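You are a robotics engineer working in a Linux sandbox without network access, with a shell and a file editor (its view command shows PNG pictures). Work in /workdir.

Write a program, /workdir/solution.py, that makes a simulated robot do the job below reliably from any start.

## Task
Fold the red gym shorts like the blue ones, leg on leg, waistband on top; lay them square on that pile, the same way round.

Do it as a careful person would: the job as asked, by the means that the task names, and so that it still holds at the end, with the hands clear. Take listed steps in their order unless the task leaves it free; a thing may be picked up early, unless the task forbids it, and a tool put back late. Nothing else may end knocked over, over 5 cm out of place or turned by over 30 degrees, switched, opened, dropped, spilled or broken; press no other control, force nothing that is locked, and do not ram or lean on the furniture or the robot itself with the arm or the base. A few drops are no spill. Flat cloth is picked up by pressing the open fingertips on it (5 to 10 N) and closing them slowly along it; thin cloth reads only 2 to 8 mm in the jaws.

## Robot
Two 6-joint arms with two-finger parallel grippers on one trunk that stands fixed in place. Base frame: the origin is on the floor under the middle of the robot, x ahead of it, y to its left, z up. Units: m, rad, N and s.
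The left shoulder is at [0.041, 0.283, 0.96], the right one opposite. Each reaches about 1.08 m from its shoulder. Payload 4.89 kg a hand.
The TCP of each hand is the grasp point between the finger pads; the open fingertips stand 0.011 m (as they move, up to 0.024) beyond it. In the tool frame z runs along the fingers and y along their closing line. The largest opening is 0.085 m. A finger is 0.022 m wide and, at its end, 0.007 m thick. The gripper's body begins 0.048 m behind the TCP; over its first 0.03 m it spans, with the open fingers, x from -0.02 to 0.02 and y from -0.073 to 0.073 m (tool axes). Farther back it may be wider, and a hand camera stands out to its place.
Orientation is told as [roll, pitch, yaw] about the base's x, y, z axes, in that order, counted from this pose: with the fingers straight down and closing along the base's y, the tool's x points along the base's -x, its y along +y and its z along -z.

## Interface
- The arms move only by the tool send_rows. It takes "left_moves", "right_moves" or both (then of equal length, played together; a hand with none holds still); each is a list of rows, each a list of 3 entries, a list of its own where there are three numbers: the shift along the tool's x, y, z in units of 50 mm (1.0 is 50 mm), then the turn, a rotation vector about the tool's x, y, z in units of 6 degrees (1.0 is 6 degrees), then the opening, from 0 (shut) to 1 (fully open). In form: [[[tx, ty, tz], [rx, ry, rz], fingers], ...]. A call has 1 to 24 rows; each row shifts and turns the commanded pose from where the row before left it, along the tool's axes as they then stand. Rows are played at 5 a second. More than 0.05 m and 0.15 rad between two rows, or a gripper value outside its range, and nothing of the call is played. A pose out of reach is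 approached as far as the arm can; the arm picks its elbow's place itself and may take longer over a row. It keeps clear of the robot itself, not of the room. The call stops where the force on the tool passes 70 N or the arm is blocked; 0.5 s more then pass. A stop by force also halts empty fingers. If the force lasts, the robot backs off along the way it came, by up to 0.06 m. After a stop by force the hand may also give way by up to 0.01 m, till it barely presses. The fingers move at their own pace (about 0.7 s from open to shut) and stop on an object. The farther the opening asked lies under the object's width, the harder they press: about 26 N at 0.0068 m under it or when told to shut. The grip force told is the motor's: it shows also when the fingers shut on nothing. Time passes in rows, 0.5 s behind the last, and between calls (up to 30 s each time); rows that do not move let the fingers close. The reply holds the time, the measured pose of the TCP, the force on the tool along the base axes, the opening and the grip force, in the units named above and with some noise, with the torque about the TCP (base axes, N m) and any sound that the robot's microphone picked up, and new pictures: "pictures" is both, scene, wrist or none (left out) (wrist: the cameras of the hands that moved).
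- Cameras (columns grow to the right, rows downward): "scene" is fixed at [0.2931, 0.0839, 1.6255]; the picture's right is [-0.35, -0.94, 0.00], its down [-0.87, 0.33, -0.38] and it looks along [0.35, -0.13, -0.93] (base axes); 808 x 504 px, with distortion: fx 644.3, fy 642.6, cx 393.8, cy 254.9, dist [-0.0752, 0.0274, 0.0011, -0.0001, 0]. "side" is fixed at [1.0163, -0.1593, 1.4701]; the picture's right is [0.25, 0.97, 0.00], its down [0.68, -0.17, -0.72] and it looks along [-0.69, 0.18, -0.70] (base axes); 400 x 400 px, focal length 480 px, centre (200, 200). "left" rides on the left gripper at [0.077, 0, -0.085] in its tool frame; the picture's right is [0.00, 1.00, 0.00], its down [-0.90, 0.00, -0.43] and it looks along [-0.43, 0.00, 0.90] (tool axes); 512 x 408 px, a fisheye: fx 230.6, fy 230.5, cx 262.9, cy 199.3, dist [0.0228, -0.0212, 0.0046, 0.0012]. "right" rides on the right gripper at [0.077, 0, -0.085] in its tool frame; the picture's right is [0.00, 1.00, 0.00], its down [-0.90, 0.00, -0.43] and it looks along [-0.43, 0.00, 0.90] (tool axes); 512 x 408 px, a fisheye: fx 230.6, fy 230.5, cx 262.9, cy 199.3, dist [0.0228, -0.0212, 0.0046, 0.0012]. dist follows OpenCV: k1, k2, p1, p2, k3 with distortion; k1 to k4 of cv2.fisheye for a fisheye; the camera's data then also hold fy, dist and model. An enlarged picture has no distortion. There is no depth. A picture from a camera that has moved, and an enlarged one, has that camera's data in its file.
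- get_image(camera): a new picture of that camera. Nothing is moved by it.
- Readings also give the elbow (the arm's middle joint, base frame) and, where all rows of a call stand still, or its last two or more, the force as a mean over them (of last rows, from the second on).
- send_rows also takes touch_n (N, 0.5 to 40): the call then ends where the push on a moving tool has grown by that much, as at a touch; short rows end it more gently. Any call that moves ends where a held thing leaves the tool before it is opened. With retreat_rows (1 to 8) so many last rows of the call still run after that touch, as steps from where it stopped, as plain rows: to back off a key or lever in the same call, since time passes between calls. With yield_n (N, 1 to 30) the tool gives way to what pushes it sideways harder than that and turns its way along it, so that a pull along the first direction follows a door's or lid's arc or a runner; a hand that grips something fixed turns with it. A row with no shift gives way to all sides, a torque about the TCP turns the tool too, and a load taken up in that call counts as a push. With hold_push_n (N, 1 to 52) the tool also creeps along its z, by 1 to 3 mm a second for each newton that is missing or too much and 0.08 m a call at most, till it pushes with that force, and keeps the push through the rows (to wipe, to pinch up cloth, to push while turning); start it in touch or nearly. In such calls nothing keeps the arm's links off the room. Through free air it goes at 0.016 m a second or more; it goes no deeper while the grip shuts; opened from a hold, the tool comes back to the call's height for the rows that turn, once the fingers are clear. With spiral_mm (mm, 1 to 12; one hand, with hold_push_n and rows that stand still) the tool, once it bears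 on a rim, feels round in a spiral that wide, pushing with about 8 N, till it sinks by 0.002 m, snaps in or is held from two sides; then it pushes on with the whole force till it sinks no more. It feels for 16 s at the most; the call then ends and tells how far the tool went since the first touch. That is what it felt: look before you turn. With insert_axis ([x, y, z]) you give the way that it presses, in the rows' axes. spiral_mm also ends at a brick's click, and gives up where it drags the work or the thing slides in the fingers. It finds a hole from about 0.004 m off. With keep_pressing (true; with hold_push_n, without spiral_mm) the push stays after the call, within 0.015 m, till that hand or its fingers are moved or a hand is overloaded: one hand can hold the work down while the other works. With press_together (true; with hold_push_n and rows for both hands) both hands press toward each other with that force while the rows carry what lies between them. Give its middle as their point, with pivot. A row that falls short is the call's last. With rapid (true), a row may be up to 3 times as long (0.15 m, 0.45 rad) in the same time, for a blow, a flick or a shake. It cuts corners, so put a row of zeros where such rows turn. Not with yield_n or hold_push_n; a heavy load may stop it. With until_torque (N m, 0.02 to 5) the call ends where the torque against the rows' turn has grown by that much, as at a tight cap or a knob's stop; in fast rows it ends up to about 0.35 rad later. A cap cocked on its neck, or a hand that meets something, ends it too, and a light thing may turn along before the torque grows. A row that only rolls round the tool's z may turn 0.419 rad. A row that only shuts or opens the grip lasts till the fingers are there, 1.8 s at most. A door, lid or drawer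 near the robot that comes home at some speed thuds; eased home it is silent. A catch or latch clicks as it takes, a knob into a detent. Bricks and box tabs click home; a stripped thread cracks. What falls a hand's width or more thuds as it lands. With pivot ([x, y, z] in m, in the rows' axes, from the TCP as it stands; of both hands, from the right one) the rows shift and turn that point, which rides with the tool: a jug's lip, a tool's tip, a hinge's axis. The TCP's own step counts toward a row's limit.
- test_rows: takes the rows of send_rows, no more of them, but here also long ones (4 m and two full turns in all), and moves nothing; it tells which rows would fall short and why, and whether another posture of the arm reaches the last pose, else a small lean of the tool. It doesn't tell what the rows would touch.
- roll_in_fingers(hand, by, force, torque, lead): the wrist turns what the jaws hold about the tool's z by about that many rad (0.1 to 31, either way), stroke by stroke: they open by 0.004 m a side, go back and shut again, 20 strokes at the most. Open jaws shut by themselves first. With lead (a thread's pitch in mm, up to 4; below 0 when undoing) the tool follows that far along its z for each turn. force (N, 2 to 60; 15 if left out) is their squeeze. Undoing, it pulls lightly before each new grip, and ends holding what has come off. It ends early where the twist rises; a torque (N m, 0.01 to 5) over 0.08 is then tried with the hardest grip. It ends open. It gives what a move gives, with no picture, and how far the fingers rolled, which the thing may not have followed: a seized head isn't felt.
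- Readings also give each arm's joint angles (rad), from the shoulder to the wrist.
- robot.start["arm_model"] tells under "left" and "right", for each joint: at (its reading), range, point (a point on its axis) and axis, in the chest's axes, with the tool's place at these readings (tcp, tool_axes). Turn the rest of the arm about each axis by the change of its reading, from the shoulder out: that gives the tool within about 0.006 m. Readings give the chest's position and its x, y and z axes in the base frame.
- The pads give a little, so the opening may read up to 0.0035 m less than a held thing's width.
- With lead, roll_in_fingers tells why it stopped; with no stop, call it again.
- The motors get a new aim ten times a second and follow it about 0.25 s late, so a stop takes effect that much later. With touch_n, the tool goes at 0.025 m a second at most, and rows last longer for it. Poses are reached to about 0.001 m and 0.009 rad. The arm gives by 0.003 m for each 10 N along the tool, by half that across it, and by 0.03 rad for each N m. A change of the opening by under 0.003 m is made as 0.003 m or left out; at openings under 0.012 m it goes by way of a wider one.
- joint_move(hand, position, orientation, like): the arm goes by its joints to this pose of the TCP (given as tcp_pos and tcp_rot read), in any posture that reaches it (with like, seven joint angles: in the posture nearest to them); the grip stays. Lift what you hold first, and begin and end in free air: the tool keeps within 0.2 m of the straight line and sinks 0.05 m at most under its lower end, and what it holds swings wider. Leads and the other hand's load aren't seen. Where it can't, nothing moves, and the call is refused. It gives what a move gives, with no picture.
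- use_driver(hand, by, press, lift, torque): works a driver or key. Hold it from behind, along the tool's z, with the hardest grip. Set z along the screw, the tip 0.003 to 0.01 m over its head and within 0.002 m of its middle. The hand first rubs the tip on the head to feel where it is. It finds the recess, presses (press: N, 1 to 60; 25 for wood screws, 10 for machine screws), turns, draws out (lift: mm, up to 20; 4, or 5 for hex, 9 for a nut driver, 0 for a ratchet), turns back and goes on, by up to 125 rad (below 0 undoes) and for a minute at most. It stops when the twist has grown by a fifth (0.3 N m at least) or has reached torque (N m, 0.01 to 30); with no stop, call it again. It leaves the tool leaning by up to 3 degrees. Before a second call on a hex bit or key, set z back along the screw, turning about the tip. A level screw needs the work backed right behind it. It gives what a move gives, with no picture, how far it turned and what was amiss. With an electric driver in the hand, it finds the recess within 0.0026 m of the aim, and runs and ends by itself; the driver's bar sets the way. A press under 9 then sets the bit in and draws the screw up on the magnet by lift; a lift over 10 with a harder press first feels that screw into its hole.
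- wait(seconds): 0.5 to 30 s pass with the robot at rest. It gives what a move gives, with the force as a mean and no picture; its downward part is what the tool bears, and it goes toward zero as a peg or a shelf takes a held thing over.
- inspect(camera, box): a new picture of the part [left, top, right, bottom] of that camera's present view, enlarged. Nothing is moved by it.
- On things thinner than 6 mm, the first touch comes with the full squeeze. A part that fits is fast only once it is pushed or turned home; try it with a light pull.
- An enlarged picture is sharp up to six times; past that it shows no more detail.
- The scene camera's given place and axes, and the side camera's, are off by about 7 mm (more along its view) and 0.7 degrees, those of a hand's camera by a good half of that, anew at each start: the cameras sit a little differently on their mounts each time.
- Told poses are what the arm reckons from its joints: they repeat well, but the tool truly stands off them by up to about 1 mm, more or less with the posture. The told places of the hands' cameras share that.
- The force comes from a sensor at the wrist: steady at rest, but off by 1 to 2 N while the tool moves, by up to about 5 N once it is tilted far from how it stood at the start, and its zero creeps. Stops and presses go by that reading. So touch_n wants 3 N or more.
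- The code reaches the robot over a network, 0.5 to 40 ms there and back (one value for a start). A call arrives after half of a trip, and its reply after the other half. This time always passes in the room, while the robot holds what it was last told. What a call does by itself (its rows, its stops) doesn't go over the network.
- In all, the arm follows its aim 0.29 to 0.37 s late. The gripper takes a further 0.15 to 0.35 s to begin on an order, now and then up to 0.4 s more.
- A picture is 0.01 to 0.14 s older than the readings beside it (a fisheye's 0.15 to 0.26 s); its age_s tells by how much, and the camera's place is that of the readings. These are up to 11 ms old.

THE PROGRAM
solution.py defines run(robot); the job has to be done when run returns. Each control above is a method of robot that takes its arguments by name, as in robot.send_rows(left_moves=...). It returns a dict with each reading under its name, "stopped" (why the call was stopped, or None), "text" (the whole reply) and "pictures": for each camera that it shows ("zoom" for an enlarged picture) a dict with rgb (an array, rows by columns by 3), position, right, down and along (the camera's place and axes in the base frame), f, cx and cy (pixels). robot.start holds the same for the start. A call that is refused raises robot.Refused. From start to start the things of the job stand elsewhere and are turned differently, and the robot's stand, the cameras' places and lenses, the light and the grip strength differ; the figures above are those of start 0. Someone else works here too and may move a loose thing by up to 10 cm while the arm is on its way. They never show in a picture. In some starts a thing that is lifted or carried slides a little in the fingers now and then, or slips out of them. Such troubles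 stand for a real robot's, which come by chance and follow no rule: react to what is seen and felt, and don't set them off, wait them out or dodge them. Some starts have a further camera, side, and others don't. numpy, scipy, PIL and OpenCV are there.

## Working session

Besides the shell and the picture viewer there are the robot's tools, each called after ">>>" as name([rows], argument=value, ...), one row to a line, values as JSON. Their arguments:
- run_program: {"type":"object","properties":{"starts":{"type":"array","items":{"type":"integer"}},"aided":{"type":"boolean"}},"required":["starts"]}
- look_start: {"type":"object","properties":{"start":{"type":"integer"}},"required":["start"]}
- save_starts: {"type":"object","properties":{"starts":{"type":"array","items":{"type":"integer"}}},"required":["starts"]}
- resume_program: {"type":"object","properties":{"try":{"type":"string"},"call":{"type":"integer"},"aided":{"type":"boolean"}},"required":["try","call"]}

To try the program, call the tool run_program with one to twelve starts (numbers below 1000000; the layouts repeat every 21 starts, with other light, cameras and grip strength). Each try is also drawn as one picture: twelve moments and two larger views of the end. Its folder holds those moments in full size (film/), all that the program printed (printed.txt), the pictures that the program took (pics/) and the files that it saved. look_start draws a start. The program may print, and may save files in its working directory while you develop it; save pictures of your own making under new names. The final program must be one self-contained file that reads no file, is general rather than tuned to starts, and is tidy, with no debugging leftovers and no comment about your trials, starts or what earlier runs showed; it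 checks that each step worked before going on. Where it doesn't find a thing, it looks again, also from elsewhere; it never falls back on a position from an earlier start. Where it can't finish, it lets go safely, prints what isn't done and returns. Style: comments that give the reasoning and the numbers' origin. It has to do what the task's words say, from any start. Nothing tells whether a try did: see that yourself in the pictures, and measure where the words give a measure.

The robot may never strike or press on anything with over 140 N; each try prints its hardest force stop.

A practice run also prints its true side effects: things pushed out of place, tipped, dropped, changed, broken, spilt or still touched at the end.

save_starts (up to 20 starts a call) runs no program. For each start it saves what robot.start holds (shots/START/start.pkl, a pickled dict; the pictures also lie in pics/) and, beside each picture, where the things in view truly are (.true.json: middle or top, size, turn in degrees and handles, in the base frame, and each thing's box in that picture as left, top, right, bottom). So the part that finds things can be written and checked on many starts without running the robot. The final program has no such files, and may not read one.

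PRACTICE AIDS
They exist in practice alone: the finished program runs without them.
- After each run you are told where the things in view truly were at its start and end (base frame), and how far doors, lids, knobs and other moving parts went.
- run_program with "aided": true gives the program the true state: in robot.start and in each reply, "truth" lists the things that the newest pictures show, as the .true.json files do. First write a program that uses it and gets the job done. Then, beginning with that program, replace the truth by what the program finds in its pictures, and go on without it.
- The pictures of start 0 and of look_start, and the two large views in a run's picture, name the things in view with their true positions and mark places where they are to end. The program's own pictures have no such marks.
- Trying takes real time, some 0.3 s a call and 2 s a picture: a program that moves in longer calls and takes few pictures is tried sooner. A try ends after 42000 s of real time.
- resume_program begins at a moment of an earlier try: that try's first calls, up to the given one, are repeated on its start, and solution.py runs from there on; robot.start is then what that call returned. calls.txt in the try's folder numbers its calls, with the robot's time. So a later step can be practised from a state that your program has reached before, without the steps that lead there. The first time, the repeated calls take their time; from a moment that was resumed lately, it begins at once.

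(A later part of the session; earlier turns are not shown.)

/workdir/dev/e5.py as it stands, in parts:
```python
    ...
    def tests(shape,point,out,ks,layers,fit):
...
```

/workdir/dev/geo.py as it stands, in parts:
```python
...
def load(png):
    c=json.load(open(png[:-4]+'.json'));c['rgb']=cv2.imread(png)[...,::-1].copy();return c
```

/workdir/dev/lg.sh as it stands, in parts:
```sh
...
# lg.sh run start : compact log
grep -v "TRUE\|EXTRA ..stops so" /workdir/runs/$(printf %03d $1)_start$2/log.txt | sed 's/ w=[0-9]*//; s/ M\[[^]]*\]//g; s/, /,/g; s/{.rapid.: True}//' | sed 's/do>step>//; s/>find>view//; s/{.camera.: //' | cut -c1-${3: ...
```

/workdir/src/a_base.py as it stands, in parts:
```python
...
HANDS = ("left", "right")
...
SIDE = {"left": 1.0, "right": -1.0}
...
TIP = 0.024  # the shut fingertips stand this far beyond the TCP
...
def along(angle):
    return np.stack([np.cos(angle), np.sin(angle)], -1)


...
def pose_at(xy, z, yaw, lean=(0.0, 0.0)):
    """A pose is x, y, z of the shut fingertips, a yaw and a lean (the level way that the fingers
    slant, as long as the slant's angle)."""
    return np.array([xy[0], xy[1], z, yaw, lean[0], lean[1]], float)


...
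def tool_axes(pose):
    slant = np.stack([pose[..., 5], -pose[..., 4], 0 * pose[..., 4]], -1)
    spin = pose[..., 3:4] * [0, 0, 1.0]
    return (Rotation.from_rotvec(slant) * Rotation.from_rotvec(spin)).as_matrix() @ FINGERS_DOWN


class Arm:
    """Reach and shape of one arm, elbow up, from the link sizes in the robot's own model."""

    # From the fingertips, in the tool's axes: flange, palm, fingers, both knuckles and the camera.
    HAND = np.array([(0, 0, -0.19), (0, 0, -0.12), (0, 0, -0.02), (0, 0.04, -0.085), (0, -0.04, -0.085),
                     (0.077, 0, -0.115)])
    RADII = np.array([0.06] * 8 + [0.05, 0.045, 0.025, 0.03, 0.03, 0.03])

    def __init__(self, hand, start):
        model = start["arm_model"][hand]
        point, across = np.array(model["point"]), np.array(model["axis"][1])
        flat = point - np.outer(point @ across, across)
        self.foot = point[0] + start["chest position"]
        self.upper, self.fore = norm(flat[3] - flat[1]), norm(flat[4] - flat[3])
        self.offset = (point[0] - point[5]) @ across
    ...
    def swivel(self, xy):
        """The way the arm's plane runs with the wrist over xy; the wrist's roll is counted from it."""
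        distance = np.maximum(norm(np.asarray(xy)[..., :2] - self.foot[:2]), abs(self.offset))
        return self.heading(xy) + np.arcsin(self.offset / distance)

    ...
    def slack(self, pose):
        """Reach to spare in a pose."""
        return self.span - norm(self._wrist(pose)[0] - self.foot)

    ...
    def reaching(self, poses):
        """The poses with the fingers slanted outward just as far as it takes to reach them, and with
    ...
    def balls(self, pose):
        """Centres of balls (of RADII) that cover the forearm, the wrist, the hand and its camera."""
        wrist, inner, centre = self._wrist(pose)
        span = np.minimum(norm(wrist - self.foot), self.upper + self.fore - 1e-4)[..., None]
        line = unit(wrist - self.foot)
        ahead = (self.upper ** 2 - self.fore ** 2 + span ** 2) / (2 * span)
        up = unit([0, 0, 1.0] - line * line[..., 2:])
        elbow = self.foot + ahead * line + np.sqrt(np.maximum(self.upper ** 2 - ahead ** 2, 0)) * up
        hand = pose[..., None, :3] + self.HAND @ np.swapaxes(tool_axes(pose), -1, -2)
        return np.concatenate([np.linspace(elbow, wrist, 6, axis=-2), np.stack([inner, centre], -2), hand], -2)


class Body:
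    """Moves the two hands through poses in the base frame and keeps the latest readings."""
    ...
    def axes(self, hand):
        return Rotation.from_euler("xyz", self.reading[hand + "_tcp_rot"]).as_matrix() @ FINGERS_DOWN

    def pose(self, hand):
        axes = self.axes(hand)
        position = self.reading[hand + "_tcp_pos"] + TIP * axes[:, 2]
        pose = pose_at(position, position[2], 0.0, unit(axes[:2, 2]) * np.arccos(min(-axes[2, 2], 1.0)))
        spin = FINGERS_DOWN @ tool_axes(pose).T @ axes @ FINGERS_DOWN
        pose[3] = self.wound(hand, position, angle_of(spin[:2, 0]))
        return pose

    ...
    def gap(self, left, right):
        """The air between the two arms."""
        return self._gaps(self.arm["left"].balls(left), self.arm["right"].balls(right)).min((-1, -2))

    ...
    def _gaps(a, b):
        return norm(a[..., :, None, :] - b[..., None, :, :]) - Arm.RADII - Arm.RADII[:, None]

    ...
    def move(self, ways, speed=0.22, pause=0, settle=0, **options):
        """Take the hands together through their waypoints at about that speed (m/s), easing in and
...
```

View /tmp/a.png

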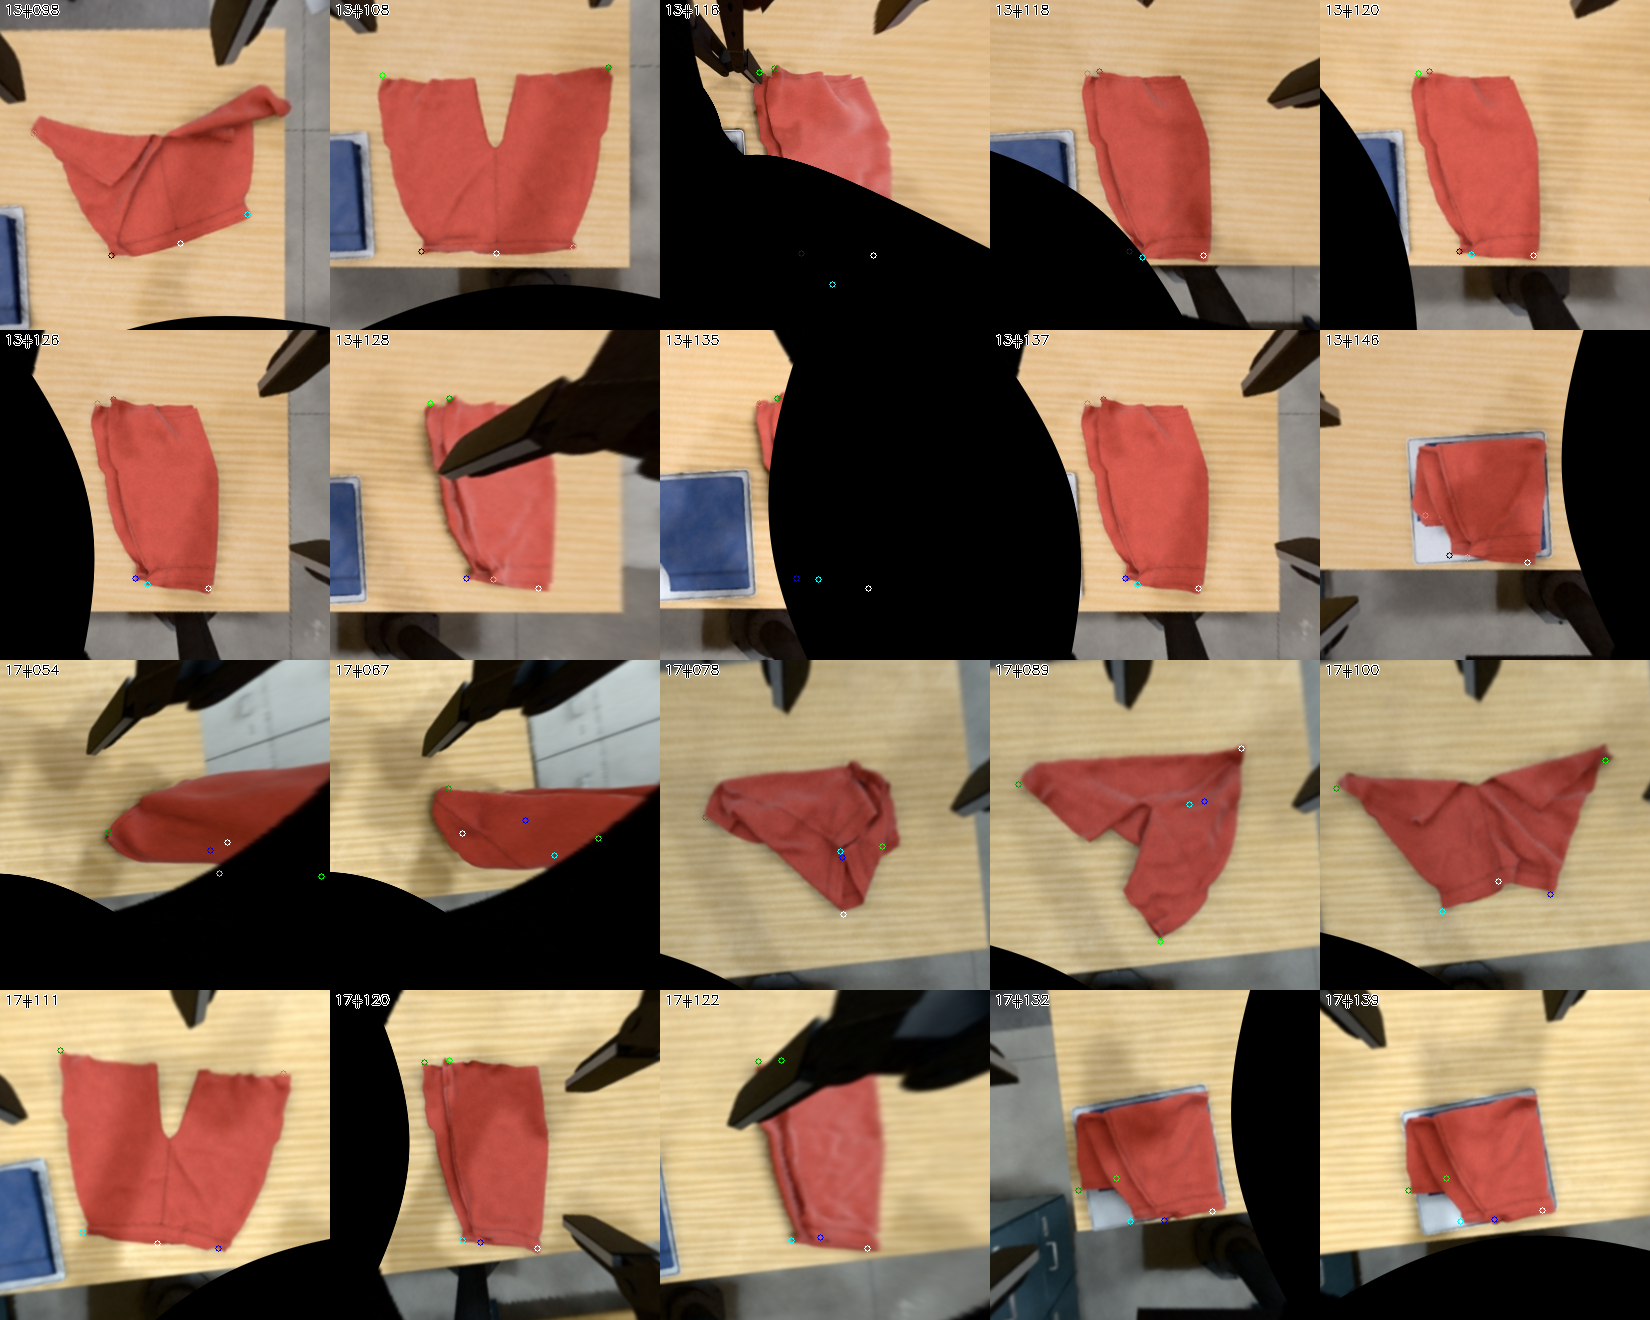

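```bash
cd /workdir && for s in 2 8 13 14 17; do echo == $s; grep -n "fold_legs\|^fold\|^seen" runs/017_start$s/log.txt | grep -B1 -A1 fold_legs | sed 's/ w=[0-9]*//; s/ M\[[^]]*\]//g; s/, /,/g; s/do>step>//' | grep -v "smooth\|travel" | cut -c1-200 | head -12; done; python - <<'E'
import pickle
for f in ('runs/017_start13/my/146.pkl','runs/017_start17/my/139.pkl'):
    for t in pickle.load(open(f,'rb'))['truth']: print(t)
E
```

```text
== 2
170:seen [0.688 0.572 1.955] [0.996 0.004 0.017 0.328]
173:#81 t=204.4 fold_legs>take>pinch n=6  l[0.533,0.417,0.782] F[0.4,-0.1,0.7] w0.0404 r[0.578,0.086,0.782] F[-0.4,0.1,0.2] w0.0404 
175:#82 t=207.3 fold_legs>take>pinch n=5 {'hold_push_n': 7} l[0.534,0.418,0.777] F[-0.4,-0.3,9.2] w0.0072 r[0.58,0.087,0.778] F[1.1,1.1,7.6] w0.0029 
177:fold ('left','right') 0.24 0.7
178:#83 t=212.8 fold_legs>carry n=24  l[0.637,0.46,0.821] F[-0.9,0.7,0.5] w0.0032 r[0.804,0.17,0.841] F[-0.8,0.0,-0.3] w0.0029 
180:#84 t=214.2 fold_legs>carry n=3  l[0.669,0.473,0.787] F[-0.5,-0.5,1.1] w0.0032 r[0.847,0.186,0.789] F[-1.8,-0.2,1.0] w0.0029 
182:#85 t=215.6 fold_legs>let_go>grip n=1  l[0.669,0.473,0.787] F[-1.1,0.8,0.9] w0.0404 r[0.847,0.187,0.789] F[-0.3,-1.0,0.4] w0.0396 
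184:#86 t=217.3 fold_legs>let_go>lift n=5  l[0.669,0.473,0.908] F[-0.4,0.2,0.9] w0.0404 r[0.846,0.186,0.912] F[-0.5,-1.0,-0.4] w0.0396 
188:#88 get_image fold_legs>look>find>view>picture {'camera': 'left'}
189:seen half [0.441 0.474 1.977] [1.047 0.005 0.02 ]
== 8
160:seen [0.434 0.227 3.002] [0.99  0.004 0.017 0.138]
163:#77 t=184.0 fold_legs>take>pinch n=6  l[0.801,-0.107,0.782] F[-0.2,0.2,0.3] w0.0403 r[0.491,0.014,0.782] F[0.4,-0.2,0.1] w0.0403 
165:#78 t=186.4 fold_legs>take>pinch n=5 {'hold_push_n': 7} l[0.802,-0.107,0.776] F[-1.6,1.1,6.8] w0.0038 r[0.493,0.014,0.777] F[3.2,0.5,5.9] w0.0035 
167:fold ('right','left') 0.16 0.7
168:#79 t=192.0 fold_legs>carry n=24  l[0.855,0.268,0.792] F[-3.7,-2.2,-0.3] w0.0038 r[0.52,0.234,0.792] F[4.0,0.4,-1.6] w0.0035 
170:#80 t=192.8 fold_legs>carry n=1  l[0.855,0.273,0.786] F[-3.7,-1.5,-0.1] w0.0038 r[0.522,0.237,0.788] F[3.3,-0.1,-1.2] w0.0035 
172:#81 t=194.6 fold_legs>let_go>grip n=1  l[0.855,0.273,0.787] F[0.8,-0.5,0.6] w0.04 r[0.521,0.237,0.789] F[-0.3,-0.5,-1.4] w0.0403 
174:#82 t=195.4 fold_legs>let_go>lift n=5  l[0.856,0.273,0.806] F[0.5,-0.5,-0.6] w0.04 r[0.521,0.237,0.794] F[-0.1,-0.3,-1.1] w0.0406 
179:#84 get_image fold_legs>look>find>view>picture {'camera': 'left'}
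180:seen half [0.399 0.06  3.026] [1.068 0.007 0.027]
== 13
235:seen [0.428 0.161 3.176] [0.965 0.005 0.02  0.199]
238:#110 t=301.6 fold_legs>take>pinch n=6  l[0.842,-0.11,0.784] F[0.2,-0.2,-0.5] w0.04 r[0.52,-0.038,0.782] F[-0.4,-0.4,1.1] w0.04 
240:#111 t=304.2 fold_legs>take>pinch n=5 {'hold_push_n': 7} l[0.845,-0.11,0.777] F[-0.5,-0.8,7.0] w0.002 r[0.521,-0.038,0.777] F[-0.9,-0.9,7.2] w0.0023 
242:fold ('right','left') 0.0 0.7
243:#112 t=309.1 fold_legs>carry n=21  l[0.831,0.446,0.785] F[-0.2,-0.6,-0.6] w0.002 r[0.501,0.342,0.791] F[-0.7,-1.1,0.5] w0.0023 
245:#113 t=310.5 fold_legs>let_go>grip n=1  l[0.831,0.446,0.785] F[-0.2,-0.7,1.1] w0.04 r[0.501,0.342,0.791] F[-0.9,-1.1,0.6] w0.0403 
247:#114 t=311.6 fold_legs>let_go>lift n=5  l[0.831,0.446,0.84] F[-0.8,0.2,-0.7] w0.04 r[0.501,0.341,0.839] F[0.2,-0.8,-0.2] w0.0403 
253:#116 get_image fold_legs>look>find>view>picture {'camera': 'left'}
256:#118 get_image fold_legs>look>find>view>picture {'camera': 'left'}
259:#120 get_image fold_legs>look>find>view>picture {'camera': 'left'}
260:seen half [0.423 0.15  3.186] [1.07  0.007 0.021]
== 14
185:seen [ 0.894 -0.195  0.271] [0.956 0.005 0.019 0.209]
188:#88 t=225.4 fold_legs>take>pinch n=6  l[0.759,-0.024,0.783] F[-0.3,-0.6,0.7] w0.0335 r[0.427,-0.042,0.783] F[-0.6,-0.6,1.0] w0.0338 
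190:#89 t=231.8 fold_legs>take>pinch n=5 {'hold_push_n': 7} l[0.758,-0.024,0.776] F[-2.7,-1.4,6.2] w0.0047 r[0.427,-0.042,0.778] F[1.3,0.2,7.0] w0.0079 
192:fold ('left','right') 0.16 0.7
193:#90 t=237.4 fold_legs>carry n=24  l[0.802,-0.23,0.79] F[-4.9,-3.0,2.3] w0.0047 r[0.525,-0.399,0.788] F[2.0,0.2,0.5] w0.0022 
195:#91 t=239.2 fold_legs>let_go>grip n=1  l[0.802,-0.23,0.79] F[1.2,-0.8,1.9] w0.0396 r[0.525,-0.399,0.788] F[-3.4,-3.7,0.1] w0.04 
197:#92 t=240.9 fold_legs>let_go>lift n=5  l[0.803,-0.227,0.91] F[1.1,-0.8,0.4] w0.0396 r[0.524,-0.399,0.908] F[-3.3,-3.3,-0.2] w0.04 
201:#94 get_image fold_legs>look>find>view>picture {'camera': 'right'}
204:#96 get_image fold_legs>look>find>view>picture {'camera': 'right'}
205:seen half [ 0.869 -0.047  0.295] [1.068 0.011 0.064]
223:seen [ 0.845 -0.08   0.317] [1.088 0.012 0.062]
== 17
241:seen [0.53  0.081 3.043] [0.938 0.006 0.017 0.228]
244:#113 t=311.2 fold_legs>take>pinch n=6  l[0.595,-0.121,0.782] F[-0.2,0.4,-0.2] w0.0316 r[0.91,-0.228,0.782] F[0.4,0.3,0.6] w0.0319 
246:#114 t=317.6 fold_legs>take>pinch n=5 {'hold_push_n': 7} l[0.595,-0.122,0.777] F[0.6,0.7,7.1] w0.0065 r[0.911,-0.228,0.777] F[-0.6,1.2,7.2] w0.0065 
248:fold ('left','right') 0.24 0.7
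249:#115 t=323.9 fold_legs>carry n=24  l[0.605,-0.001,0.802] F[1.8,0.7,-1.4] w0.0043 r[0.925,0.023,0.81] F[-2.2,-0.6,-0.4] w0.0047 
251:#116 t=325.0 fold_legs>carry n=2  l[0.606,0.015,0.786] F[2.0,0.5,-1.4] w0.0043 r[0.926,0.043,0.788] F[-1.5,-0.2,1.3] w0.0053 
253:#117 t=326.4 fold_legs>let_go>grip n=1  l[0.606,0.015,0.786] F[0.7,-0.3,-0.4] w0.0403 r[0.927,0.044,0.787] F[-0.1,0.3,1.2] w0.04 
255:#118 t=328.2 fold_legs>let_go>lift n=5  l[0.606,0.014,0.908] F[0.5,0.8,-2.1] w0.0403 r[0.926,0.043,0.91] F[-0.2,0.3,-0.1] w0.04 
259:#120 get_image fold_legs>look>find>view>picture {'camera': 'left'}
260:seen half [ 0.507 -0.172  3.113] [1.08  0.009 0.031]
{'name': 'red gym shorts', 'centre': [0.594, 0.499, 0.797], 'corners': [[0.697, 0.652, 0.808], [0.45, 0.584, 0.788], [0.431, 0.388, 0.8], [0.72, 0.364, 0.784]], 'top_z': 0.827, 'own_corners': [[0.543, 0.639, 0.788], [0.539, 0.605, 0.79], [0.457, 0.537, 0.827], [0.45, 0.584, 0.788]], 'lies_open': 0.31, 'neck': [0.433, 0.397, 0.786]}
{'name': 'folded blue shorts', 'centre': [0.585, 0.519, 0.778], 'size': [0.317, 0.278, 0.016], 'yaw': 94.0, 'tilt': 0, 'foot_top_z': [0.77, 0.786]}
{'name': 'folded blue shorts', 'centre': [0.594, 0.52, 0.762], 'size': [0.317, 0.278, 0.016], 'yaw': 92.0, 'tilt': 0, 'foot_top_z': [0.751, 0.772]}
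{'name': 'linen tray', 'centre': [0.582, 0.515, 0.756], 'size': [0.35, 0.32, 0.012], 'yaw': 93.0, 'tilt': 0, 'foot_top_z': [0.75, 0.762]}
{'name': 'red gym shorts', 'centre': [0.637, 0.198, 0.797], 'corners': [[0.778, 0.08, 0.805], [0.717, 0.387, 0.802], [0.55, 0.38, 0.786], [0.51, 0.037, 0.799]], 'top_z': 0.826, 'own_corners': [[0.58, 0.288, 0.796], [0.55, 0.38, 0.786], [0.474, 0.256, 0.773], [0.492, 0.177, 0.818]], 'lies_open': 0.33, 'neck': [0.502, 0.06, 0.784]}
{'name': 'folded blue shorts', 'centre': [0.627, 0.221, 0.778], 'size': [0.317, 0.278, 0.016], 'yaw': 101.0, 'tilt': 0, 'foot_top_z': [0.77, 0.786]}
{'name': 'folded blue shorts', 'centre': [0.635, 0.224, 0.762], 'size': [0.317, 0.278, 0.016], 'yaw': 100.0, 'tilt': 0, 'foot_top_z': [0.751, 0.772]}
{'name': 'linen tray', 'centre': [0.625, 0.217, 0.756], 'size': [0.35, 0.32, 0.012], 'yaw': 101.0, 'tilt': 0, 'foot_top_z': [0.75, 0.762]}
```

```bash
cd /workdir && python - <<'E'
import pickle,cv2,numpy as np
ims=[]
for r,n in (('2',88),('8',84),('13',120),('13',128),('17',120),('17',122),('13',146),('17',139)):
    d=pickle.load(open(f'runs/017_start{r}/my/{n:03d}.pkl','rb'))
    T=[t for t in d['truth'] if t['name'].startswith('red')][0]
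    print(r,n,T['own_corners'],T['neck'],T['top_z'],T['lies_open'])
E
python dev/sheet.py /tmp/a.png 520 0.28 3 17:2:#88 17:8:#84 17:13:#120,146 17:17:#120,139
```

```text
2 88 [[0.878, 0.207, 0.752], [0.892, 0.154, 0.769], [0.63, 0.538, 0.775], [0.583, 0.537, 0.756]] [0.454, 0.481, 0.765] 0.782 0.49
8 84 [[0.868, 0.313, 0.76], [0.905, 0.263, 0.765], [0.44, 0.245, 0.779], [0.42, 0.227, 0.761]] [0.394, 0.076, 0.771] 0.784 0.5
13 120 [[0.879, 0.458, 0.762], [0.88, 0.427, 0.771], [0.438, 0.322, 0.791], [0.432, 0.354, 0.758]] [0.42, 0.165, 0.754] 0.791 0.49
13 128 [[0.92, 0.319, 0.761], [0.927, 0.278, 0.769], [0.485, 0.193, 0.792], [0.481, 0.226, 0.758]] [0.453, 0.041, 0.754] 0.792 0.49
17 120 [[0.976, 0.066, 0.758], [0.968, 0.129, 0.763], [0.519, 0.035, 0.753], [0.53, -0.011, 0.777]] [0.499, -0.157, 0.754] 0.781 0.51
17 122 [[0.976, 0.066, 0.758], [0.968, 0.129, 0.763], [0.519, 0.035, 0.753], [0.53, -0.011, 0.777]] [0.499, -0.157, 0.754] 0.781 0.51
13 146 [[0.543, 0.639, 0.788], [0.539, 0.605, 0.79], [0.457, 0.537, 0.827], [0.45, 0.584, 0.788]] [0.433, 0.397, 0.786] 0.827 0.31
17 139 [[0.58, 0.288, 0.796], [0.55, 0.38, 0.786], [0.474, 0.256, 0.773], [0.492, 0.177, 0.818]] [0.502, 0.06, 0.784] 0.826 0.33
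```

View /tmp/a.png

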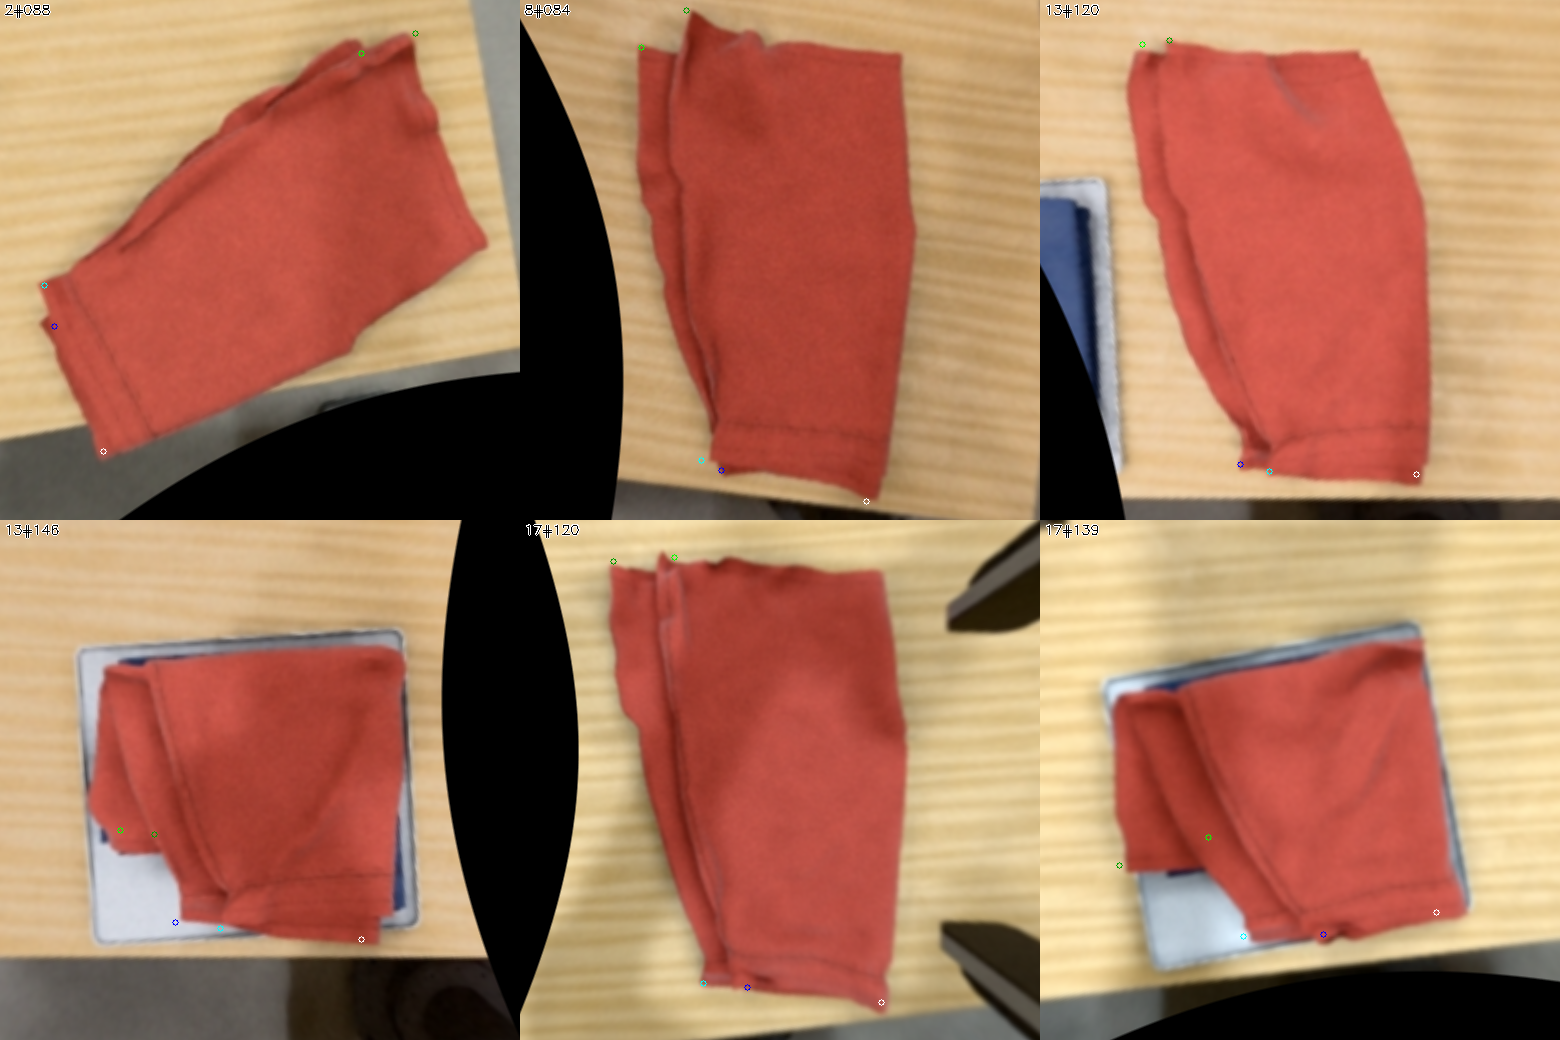

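```bash
cd /workdir && cat > dev/t3.py <<'E'

import pickle,os,time
def run(robot):
    b=Body(robot); rng=np.random.default_rng(int(os.getcwd().split('start')[-1]))
    rest={h:pose_at((0.42,0.58*SIDE[h]),1.16,0.0) for h in HANDS}
    b.move({h:[rest[h]] for h in HANDS},speed=0.45)
    out=[];t0=time.time()
    while len(out)<450 and time.time()-t0<420:
        mid=np.array([rng.uniform(0.42,0.95),rng.uniform(-0.55,0.55)]);sk=rng.uniform(-2.2,2.2);span=rng.uniform(0.1,0.5)
        z=0.76+rng.choice([0,0,0.14,0.3,0.5])
        G={}
        for h in HANDS:
            xy=mid+SIDE[h]*span/2*along(np.pi/2+sk)
            G[h]=pose_at(xy,z+rng.uniform(0,0.08),b.arm[h].swivel(xy)+rng.uniform(-2.2,2.2),rng.choice([0,0.3,0.7])*along(rng.uniform(0,6.28)))
        if min(G[h][0] for h in HANDS)<0.35: continue
        P={h:b.arm[h].reaching(np.linspace(b.pose(h),G[h],120)) for h in HANDS}
        if min(b.arm[h].slack(P[h]).min() for h in HANDS)<-0.001: continue
        g=b.gap(**P)
        if g.min()>0.1: continue
        k0=np.argmax(g<0.15);k1=np.argmax(g<-0.04) if g.min()<-0.04 else 119
        idx=np.unique(np.r_[np.linspace(0,k0,7),np.linspace(k0,k1,19)].round().astype(int))
        rows={};op=rng.choice([0,0.47,1.0])
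        for h in HANDS:
            poses=P[h][idx];axes=tool_axes(poses);back=axes[:-1].transpose(0,2,1)
            sh=(back@np.diff(poses[:,:3]-TIP*axes[:,:,2],axis=0)[...,None])[...,0]/0.05
            tu=Rotation.from_matrix(back@axes[1:]).as_rotvec(degrees=True)/6
            rows[h+'_moves']=[[s.tolist(),t.tolist(),float(op)] for s,t in zip(sh,tu)]
        try: r=robot.test_rows(**rows)
        except robot.Refused as e: print('REF',e);continue
        out.append(dict(P={h:P[h][idx] for h in HANDS},op=op,text=r['text']))
        if len(out)<4: print({k:v for k,v in r.items()},g[idx].round(3))
    pickle.dump(out,open('tests.pkl','wb'));print(len(out),time.time()-t0)
E
cat src/a_base.py dev/t3.py > solution.py
```

```text
(no output)
```

>>> run_program(starts=[3,6], aided=true)

```text
start 3: the program ran to its end; ended at 20 s after 451 calls; force stops 0; side effects: none; picture: runs/018_start3/film.png
truly, at the start (base frame, m): red gym shorts middle [0.744, -0.1, 0.782], its own corners (two of the hem, then the upper outer ends) [[0.779, -0.126, 0.751], [0.824, -0.01, 0.751], [0.729, 0.037, 0.756], [0.651, -0.067, 0.752]], the middle of its top edge [0.751, -0.02, 0.751], 19% lying open; folded blue shorts middle [0.726, 0.395, 0.778], turned 82.0 degrees; folded blue shorts middle [0.736, 0.392, 0.762], turned 80.0 degrees; linen tray middle [0.723, 0.392, 0.756], turned 81.0 degrees
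truly, at the end (base frame, m): red gym shorts middle [0.744, -0.1, 0.782], its own corners (two of the hem, then the upper outer ends) [[0.779, -0.126, 0.751], [0.824, -0.01, 0.751], [0.729, 0.037, 0.756], [0.651, -0.067, 0.752]], the middle of its top edge [0.751, -0.02, 0.751], 19% lying open
{'stopped': None, 'text': 'every row is in reach', 'every row is in reach': '', 'truth': [{'name': 'red gym shorts', 'centre': [0.744, -0.1, 0.782], 'corners': [[0.815, -0.201, 0.787], [0.833, 0.001, 0.752], [0.655, -0.002, 0.758], [0.659, -0.196, 0.755]], 'top_z': 0.863, 'own_corners': [[0.779, -0.126, 0.751], [0.824, -0.01, 0.751], [0.729, 0.037, 0.756], [0.651, -0.067, 0.752]], 'lies_open': 0.19, 'neck': [0.751, -0.02, 0.751]}], 'pictures': {}} [0.556 0.609 0.682 0.558 0.426 0.284 0.149 0.142 0.135 0.127 0.12  0.113
 0.106 0.098 0.091 0.084]
{'stopped': None, 'text': 'every row is in reach', 'every row is in reach': '', 'truth': [{'name': 'red gym shorts', 'centre': [0.744, -0.1, 0.782], 'corners': [[0.815, -0.201, 0.787], [0.833, 0.001, 0.752], [0.655, -0.002, 0.758], [0.659, -0.196, 0.755]], 'top_z': 0.863, 'own_corners': [[0.779, -0.126, 0.751], [0.824, -0.01, 0.751], [0.729, 0.037, 0.756], [0.651, -0.067, 0.752]], 'lies_open': 0.19, 'neck': [0.751, -0.02, 0.751]}], 'pictures': {}} [0.556 0.614 0.668 0.555 0.413 0.274 0.144 0.137 0.129 0.122 0.116 0.109
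 0.102 0.096 0.09  0.084 0.078 0.073 0.068 0.063 0.059 0.055 0.051 0.048
 0.046]
{'stopped': None, 'text': 'every row is in reach', 'every row is in reach': '', 'truth': [{'name': 'red gym shorts', 'centre': [0.744, -0.1, 0.782], 'corners': [[0.815, -0.201, 0.787], [0.833, 0.001, 0.752], [0.655, -0.002, 0.758], [0.659, -0.196, 0.755]], 'top_z': 0.863, 'own_corners': [[0.779, -0.126, 0.751], [0.824, -0.01, 0.751], [0.729, 0.037, 0.756], [0.651, -0.067, 0.752]], 'lies_open': 0.19, 'neck': [0.751, -0.02, 0.751]}], 'pictures': {}} [0.556 0.586 0.639 0.56  0.42  0.288 0.149 0.142 0.134 0.126 0.119 0.111
 0.104 0.096 0.088 0.081 0.073 0.066 0.059 0.051]
450 66.86514782905579

start 6: the program ran to its end; ended at 23 s after 451 calls; force stops 0; side effects: none; picture: runs/018_start6/film.png
truly, at the start (base frame, m): red gym shorts middle [0.78, -0.085, 0.782], its own corners (two of the hem, then the upper outer ends) [[0.818, -0.107, 0.751], [0.849, 0.014, 0.751], [0.749, 0.049, 0.756], [0.685, -0.064, 0.752]], the middle of its top edge [0.778, -0.005, 0.751], 18% lying open
truly, at the end (base frame, m): red gym shorts middle [0.78, -0.085, 0.782], its own corners (two of the hem, then the upper outer ends) [[0.818, -0.107, 0.751], [0.849, 0.014, 0.751], [0.749, 0.049, 0.756], [0.685, -0.064, 0.752]], the middle of its top edge [0.778, -0.005, 0.751], 18% lying open
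{'stopped': None, 'text': 'every row is in reach', 'every row is in reach': '', 'truth': [{'name': 'red gym shorts', 'centre': [0.78, -0.085, 0.782], 'corners': [[0.863, -0.177, 0.787], [0.857, 0.026, 0.752], [0.68, 0.002, 0.758], [0.708, -0.19, 0.755]], 'top_z': 0.863, 'own_corners': [[0.818, -0.107, 0.751], [0.849, 0.014, 0.751], [0.749, 0.049, 0.756], [0.685, -0.064, 0.752]], 'lies_open': 0.18, 'neck': [0.778, -0.005, 0.751]}], 'pictures': {}} [0.556 0.613 0.657 0.532 0.411 0.278 0.147 0.14  0.134 0.127 0.12  0.106
 0.099 0.093 0.086 0.08  0.073 0.067 0.06  0.054 0.041 0.034 0.028 0.022
 0.016]
{'stopped': None, 'text': 'every row is in reach', 'every row is in reach': '', 'truth': [{'name': 'red gym shorts', 'centre': [0.78, -0.085, 0.782], 'corners': [[0.863, -0.177, 0.787], [0.857, 0.026, 0.752], [0.68, 0.002, 0.758], [0.708, -0.19, 0.755]], 'top_z': 0.863, 'own_corners': [[0.818, -0.107, 0.751], [0.849, 0.014, 0.751], [0.749, 0.049, 0.756], [0.685, -0.064, 0.752]], 'lies_open': 0.18, 'neck': [0.778, -0.005, 0.751]}], 'pictures': {}} [0.556 0.635 0.659 0.536 0.393 0.253 0.146 0.139 0.132 0.119 0.113 0.107
 0.101 0.096 0.091 0.086 0.077 0.074 0.07  0.068 0.066 0.064 0.062 0.06
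 0.06 ]
{'stopped': None, 'text': 'every row is in reach', 'every row is in reach': '', 'truth': [{'name': 'red gym shorts', 'centre': [0.78, -0.085, 0.782], 'corners': [[0.863, -0.177, 0.787], [0.857, 0.026, 0.752], [0.68, 0.002, 0.758], [0.708, -0.19, 0.755]], 'top_z': 0.863, 'own_corners': [[0.818, -0.107, 0.751], [0.849, 0.014, 0.751], [0.749, 0.049, 0.756], [0.685, -0.064, 0.752]], 'lies_open': 0.18, 'neck': [0.778, -0.005, 0.751]}], 'pictures': {}} [0.556 0.647 0.683 0.556 0.416 0.279 0.149 0.141 0.124 0.115 0.107 0.098
 0.082 0.073 0.065 0.049 0.041 0.033 0.027 0.023 0.022 0.02  0.017 0.012
 0.009]
450 69.5067241191864
```

```bash
cd /workdir && python - <<'E'
import pickle,re,collections
D=pickle.load(open('runs/018_start3/tests.pkl','rb'))+pickle.load(open('runs/018_start6/tests.pkl','rb'))
c=collections.Counter(re.sub(r'-?[\d.]+','N',d['text'])[:260] for d in D)
for k,v in c.most_common(8): print(v,k)
print([d['text'] for d in D if 'other arm' in d['text']][:3])
E
grep -h "other arm" runs/017_start*/log.txt | sed 's/.*EXTRA//' | cut -c1-300 | head -5
```

```text
698 every row is in reach
45 left hand would fall short: row N (row N: the arm would meet the other arm; short by N m and N rad; another posture of the arm reaches the last pose)
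23 left hand would fall short: row N, N (row N: the arm would meet the other arm; short by N m and N rad; another posture of the arm reaches the last pose)
right hand would fall short: row N (row N: the arm would meet the other arm; short by N m and N rad; anothe
22 left hand would fall short: row N, N (row N: the arm would meet the other arm; short by N m and N rad; another posture of the arm reaches the last pose)
right hand would fall short: row N, N (row N: the arm would meet the other arm; short by N m and N rad; ano
16 left hand would fall short: row N, N, N (row N: the arm would meet the other arm; short by N m and N rad; another posture of the arm reaches the last pose)
right hand would fall short: row N, N (row N: the arm would meet the other arm; short by N m and N rad; 
14 left hand would fall short: row N (row N: the arm would meet the other arm; short by N m and N rad; another posture of the arm reaches the last pose)
right hand would fall short: row N, N (row N: the arm would meet the other arm; short by N m and N rad; anothe
14 right hand would fall short: row N (row N: the arm would meet the other arm; short by N m and N rad; another posture of the arm reaches the last pose)
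10 left hand would fall short: row N (row N: the arm would meet the other arm; short by N m and N rad; another posture of the arm reaches the last pose)
right hand would fall short: row N (row N: the arm would meet the other arm; short by N m and N rad; another p
['left hand would fall short: row 24 (row 24: the arm would meet the other arm; short by 0.008 m and 0.035 rad; another posture of the arm reaches the last pose)\nright hand would fall short: row 23, 24 (row 23: the arm would meet the other arm; short by 0.007 m and 0.017 rad; another posture of the arm reaches the last pose)', 'left hand would fall short: row 20, 21 (row 20: the arm would meet the other arm; short by 0.012 m and 0.035 rad; another posture of the arm reaches the last pose)\nright hand would fall short: row 20, 21 (row 20: the arm would meet the other arm; short by 0.011 m and 0.035 rad; another posture of the arm reaches the last pose)', 'left hand would fall short: row 22, 23 (row 22: the arm would meet the other arm; short by 0.005 m and 0.0 rad; another posture of the arm reaches the last pose)\nright hand would fall short: row 21, 22 (row 21: the arm would meet the other arm; short by 0.007 m and 0.0 rad; another posture of the arm reaches the last pose)']
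 ['left hand out of reach, approached as far as the arm can: row 11 (row 11: the arm would meet the other arm; short by 0.01 m and 0.017 rad)', 'right hand out of reach, approached as far as the arm can: row 11 (row 11: the arm would meet the other arm; short by 0.01 m and 0.0 rad)']
 ['right hand out of reach, approached as far as the arm can: row 2 (row 2: the arm would meet the other arm; short by 0.006 m and 0.0 rad)']
 ['right hand out of reach, approached as far as the arm can: row 1 (row 1: the arm would meet the other arm; short by 0.042 m and 0.017 rad)']
 ['right hand out of reach, approached as far as the arm can: row 3 (row 3: the arm would meet the other arm; short by 0.033 m and 0.0 rad)']
 ['left hand out of reach, approached as far as the arm can: row 2 (row 2: the arm would meet the other arm; short by 0.005 m and 0.0 rad)']
```

```bash
cd /workdir && cat > dev/t3b.py <<'E'
import pickle,re,collections,types
exec(open('src/a_base.py').read())
D=pickle.load(open('runs/018_start3/tests.pkl','rb'))+pickle.load(open('runs/018_start6/tests.pkl','rb'))
S=pickle.load(open('runs/017_start13/my/start.pkl','rb'));b=Body(types.SimpleNamespace(start=S))
bad=[];ok=[];other=collections.Counter()
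for d in D:
    m=re.findall(r'\(row (\d+): ([^;]*)',d['text'])
    k=min([int(a) for a,_ in m],default=99);why=[w for a,w in m if int(a)==k]
    P=np.stack([d['P'][h] for h in HANDS],1)
    ok+=list(P[7:k])
    if any('other arm' in w for w in why): bad.append(P[k])
    elif why: other[why[0]]+=1; print(why,P[k].round(2).tolist())
print(other,len(bad),len(ok))
bad,ok=np.array(bad),np.array(ok)
pickle.dump((bad,ok),open('/tmp/badok.pkl','wb'))
g=b._gaps(b.arm['left'].balls(bad[:,0]),b.arm['right'].balls(bad[:,1]))
print('bad gaps',np.percentile(g.min((1,2)),[0,10,50,80,90,95,98,100]).round(3))
for i in np.argsort(-g.min((1,2)))[:14]: print(g[i].min().round(3),np.array(np.unravel_index(g[i].argmin(),g[i].shape)),bad[i].round(2).tolist())
print('ok gaps',np.percentile(b.gap(ok[:,0],ok[:,1]),[0,1,5,10,50]).round(3))
print(b.arm['left'].offset,b.arm['right'].offset)
E
python dev/t3b.py
```

```text
["the arm would meet the robot's body"] [[0.47, 0.47, 0.79, 0.09, 0.65, -0.07], [0.43, 0.2, 0.81, 0.3, 0.64, 0.13]]
["the arm would meet the robot's body"] [[0.46, -0.26, 0.83, 0.75, 0.23, -0.12], [0.38, -0.5, 0.85, -1.2, 0.54, 0.28]]
Counter({"the arm would meet the robot's body": 2}) 200 13596
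bad gaps [-0.047 -0.037 -0.02   0.038  0.117  0.145  0.147  0.15 ]
0.15 [1 7] [[0.74, 0.35, 0.96, 1.47, -0.13, -0.54], [0.41, 0.18, 1.01, 2.03, 0.06, -0.23]]
0.149 [7 0] [[0.57, -0.33, 0.85, -1.09, 0.62, -0.01], [0.82, -0.55, 0.88, 0.13, -0.34, 0.5]]
0.149 [0 7] [[0.79, 0.14, 0.81, -0.69, -0.55, -0.26], [0.49, 0.13, 0.84, 1.11, 0.26, 0.04]]
0.149 [ 1 11] [[0.72, 0.62, 1.25, -1.07, -0.09, 0.14], [0.47, 0.34, 1.27, 1.07, 0.31, 0.39]]
0.147 [12  1] [[0.47, -0.12, 1.14, -0.25, 0.24, 0.07], [0.68, -0.23, 1.11, 0.26, -0.55, 0.04]]
0.147 [0 7] [[0.9, 0.56, 0.96, -1.15, 0.0, 0.0], [0.53, 0.24, 0.95, 1.46, 0.23, -0.12]]
0.147 [10  1] [[0.46, -0.32, 1.29, -1.61, 0.2, -0.43], [0.9, -0.53, 1.29, -1.37, 0.49, -0.07]]
0.147 [7 1] [[0.38, -0.31, 0.99, -1.97, 0.01, -0.26], [0.78, -0.48, 0.95, 0.67, 0.0, 0.0]]
0.146 [12  1] [[0.39, -0.24, 1.27, -1.23, -0.06, -0.24], [0.81, -0.42, 1.31, -0.49, 0.27, -0.11]]
0.146 [1 7] [[0.67, 0.36, 1.08, 1.14, 0.0, -0.0], [0.41, 0.18, 1.1, 0.24, 0.58, -0.02]]
0.145 [9 0] [[0.39, -0.32, 1.31, -2.05, 0.58, -0.16], [0.75, -0.59, 1.3, -0.15, 0.16, -0.04]]
0.145 [7 0] [[0.36, -0.28, 0.86, -2.61, 0.0, 0.0], [0.76, -0.5, 0.89, -1.68, -0.24, -0.05]]
0.143 [ 1 12] [[0.93, 0.46, 0.94, 0.24, -0.03, -0.26], [0.56, 0.37, 0.93, 2.61, 0.38, 0.51]]
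0.143 [1 7] [[0.66, 0.05, 0.98, 0.61, -0.18, 0.56], [0.39, -0.07, 1.0, 2.42, 0.51, -0.28]]
ok gaps [-0.049 -0.035 -0.012  0.005  0.078]
0.13402603 -0.13398049999999997
```

```bash
cd /workdir && python - <<'E'
import re
s=open('src/a_base.py').read()
s=s.replace('''    RADII = np.array([0.06] * 8 + [0.05, 0.045, 0.025, 0.03, 0.03, 0.03])''','''    RADII = np.array([0.055] * 4 + [0.05] * 8 + [0.045, 0.04, 0.025, 0.03, 0.03, 0.03])''')
s=s.replace('''        """Centres of balls (of RADII) that cover the forearm, the wrist, the hand and its camera."""''','''        """Centres of balls (of RADII) that cover the upper arm, the forearm, the wrist, the hand and its camera."""''')
s=s.replace('''        return np.concatenate([np.linspace(elbow, wrist, 6, axis=-2), np.stack([inner, centre], -2), hand], -2)''','''        upper = np.linspace(self.foot, elbow, 5, axis=-2)[..., 1:, :] + (inner - wrist)[..., None, :]  # set off like the wrist
        return np.concatenate([upper, np.linspace(elbow, wrist, 6, axis=-2), np.stack([inner, centre], -2), hand], -2)''')
open('src/a_base.py','w').write(s)
E
python dev/t3b.py; python - <<'E'
import pickle,types,collections
exec(open('/workdir/src/a_base.py').read())
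S=pickle.load(open('/workdir/runs/017_start13/my/start.pkl','rb'));b=Body(types.SimpleNamespace(start=S))
bad,ok=pickle.load(open('/tmp/badok.pkl','rb'))
g=b._gaps(b.arm['left'].balls(bad[:,0]),b.arm['right'].balls(bad[:,1]))
name=['up']*4+['fore']*5+['wr','in','ce','fl','palm','fing','kn','kn','cam']
d=collections.defaultdict(list)
for x in g:
    i,j=np.unravel_index(x.argmin(),x.shape);d[tuple(sorted((name[i],name[j])))].append(x.min())
for k,v in sorted(d.items()): print(k,len(v),np.round([min(v),np.median(v),max(v)],3))
E
```

```text
["the arm would meet the robot's body"] [[0.47, 0.47, 0.79, 0.09, 0.65, -0.07], [0.43, 0.2, 0.81, 0.3, 0.64, 0.13]]
["the arm would meet the robot's body"] [[0.46, -0.26, 0.83, 0.75, 0.23, -0.12], [0.38, -0.5, 0.85, -1.2, 0.54, 0.28]]
Counter({"the arm would meet the robot's body": 2}) 200 13596
bad gaps [-0.039 -0.019 -0.002  0.016  0.03   0.037  0.043  0.057]
0.057 [11  2] [[0.37, -0.21, 0.94, 1.01, 0.0, 0.0], [0.76, -0.32, 0.93, -1.75, 0.0, 0.0]]
0.048 [11  3] [[0.52, -0.31, 0.82, -0.49, 0.0, 0.0], [0.72, -0.47, 0.82, -1.06, -0.63, 0.12]]
0.046 [ 3 11] [[0.67, 0.36, 1.08, 1.14, 0.0, -0.0], [0.41, 0.18, 1.1, 0.24, 0.58, -0.02]]
0.045 [11  3] [[0.44, -0.14, 0.83, 0.57, 0.49, -0.4], [0.74, -0.08, 0.84, 2.27, -0.1, -0.62]]
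0.043 [10  2] [[0.38, -0.25, 1.0, -1.92, 0.18, 0.13], [0.57, -0.52, 0.98, 0.33, -0.39, -0.36]]
0.042 [ 3 11] [[0.74, 0.35, 0.96, 1.47, -0.13, -0.54], [0.41, 0.18, 1.01, 2.03, 0.06, -0.23]]
0.04 [11  3] [[0.38, -0.31, 0.99, -1.97, 0.01, -0.26], [0.78, -0.48, 0.95, 0.67, 0.0, 0.0]]
0.037 [14  3] [[0.46, -0.32, 1.29, -1.61, 0.2, -0.43], [0.9, -0.53, 1.29, -1.37, 0.49, -0.07]]
0.037 [ 2 10] [[0.87, 0.36, 0.84, -1.82, 0.0, -0.0], [0.49, 0.23, 0.85, 0.1, 0.05, -0.25]]
0.037 [ 3 10] [[0.57, 0.57, 1.31, 1.74, 0.0, -0.0], [0.39, 0.49, 1.29, 0.78, 0.29, 0.79]]
0.037 [16  3] [[0.47, -0.12, 1.14, -0.25, 0.24, 0.07], [0.68, -0.23, 1.11, 0.26, -0.55, 0.04]]
0.037 [10  3] [[0.47, -0.33, 1.11, -1.16, 0.35, 0.04], [0.57, -0.37, 1.1, 1.11, -0.39, 0.51]]
0.037 [ 2 11] [[0.75, 0.43, 0.96, 1.78, 0.0, -0.0], [0.49, 0.36, 0.98, 0.92, 0.54, 0.35]]
0.034 [11  3] [[0.65, -0.37, 1.08, -2.27, 0.55, -0.27], [0.86, -0.51, 1.11, 1.37, 0.0, 0.0]]
ok gaps [-0.076 -0.027 -0.001  0.015  0.083]
0.13402603 -0.13398049999999997
('cam', 'cam') 2 [-0.027 -0.023 -0.019]
('cam', 'fing') 2 [-0.023 -0.022 -0.021]
('cam', 'fl') 3 [-0.025 -0.013 -0.012]
('cam', 'fore') 3 [-0.014 -0.006  0.006]
('cam', 'in') 3 [-0.029 -0.002  0.005]
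('cam', 'palm') 1 [-0.039 -0.039 -0.039]
('cam', 'up') 1 [0.029 0.029 0.029]
('ce', 'ce') 18 [-0.018 -0.009  0.006]
('ce', 'fl') 11 [-0.018 -0.012  0.006]
('ce', 'fore') 9 [-0.027 -0.01   0.023]
('ce', 'in') 53 [-0.025 -0.008  0.012]
('ce', 'up') 22 [-0.     0.03   0.057]
('fing', 'up') 3 [0.019 0.027 0.037]
('fl', 'fl') 1 [-0.029 -0.029 -0.029]
('fl', 'fore') 3 [-0.013 -0.011 -0.002]
('fl', 'in') 26 [-0.024 -0.007  0.017]
('fl', 'kn') 1 [-0.014 -0.014 -0.014]
('fl', 'up') 1 [0.033 0.033 0.033]
('fore', 'kn') 4 [-0.006  0.001  0.01 ]
('in', 'kn') 7 [-0.012 -0.     0.015]
('in', 'palm') 2 [0.007 0.017 0.027]
('in', 'up') 16 [0.    0.021 0.043]
('in', 'wr') 1 [0.011 0.011 0.011]
('kn', 'kn') 2 [-0.031 -0.022 -0.013]
('kn', 'up') 4 [0.019 0.029 0.037]
('palm', 'up') 1 [0.028 0.028 0.028]
```

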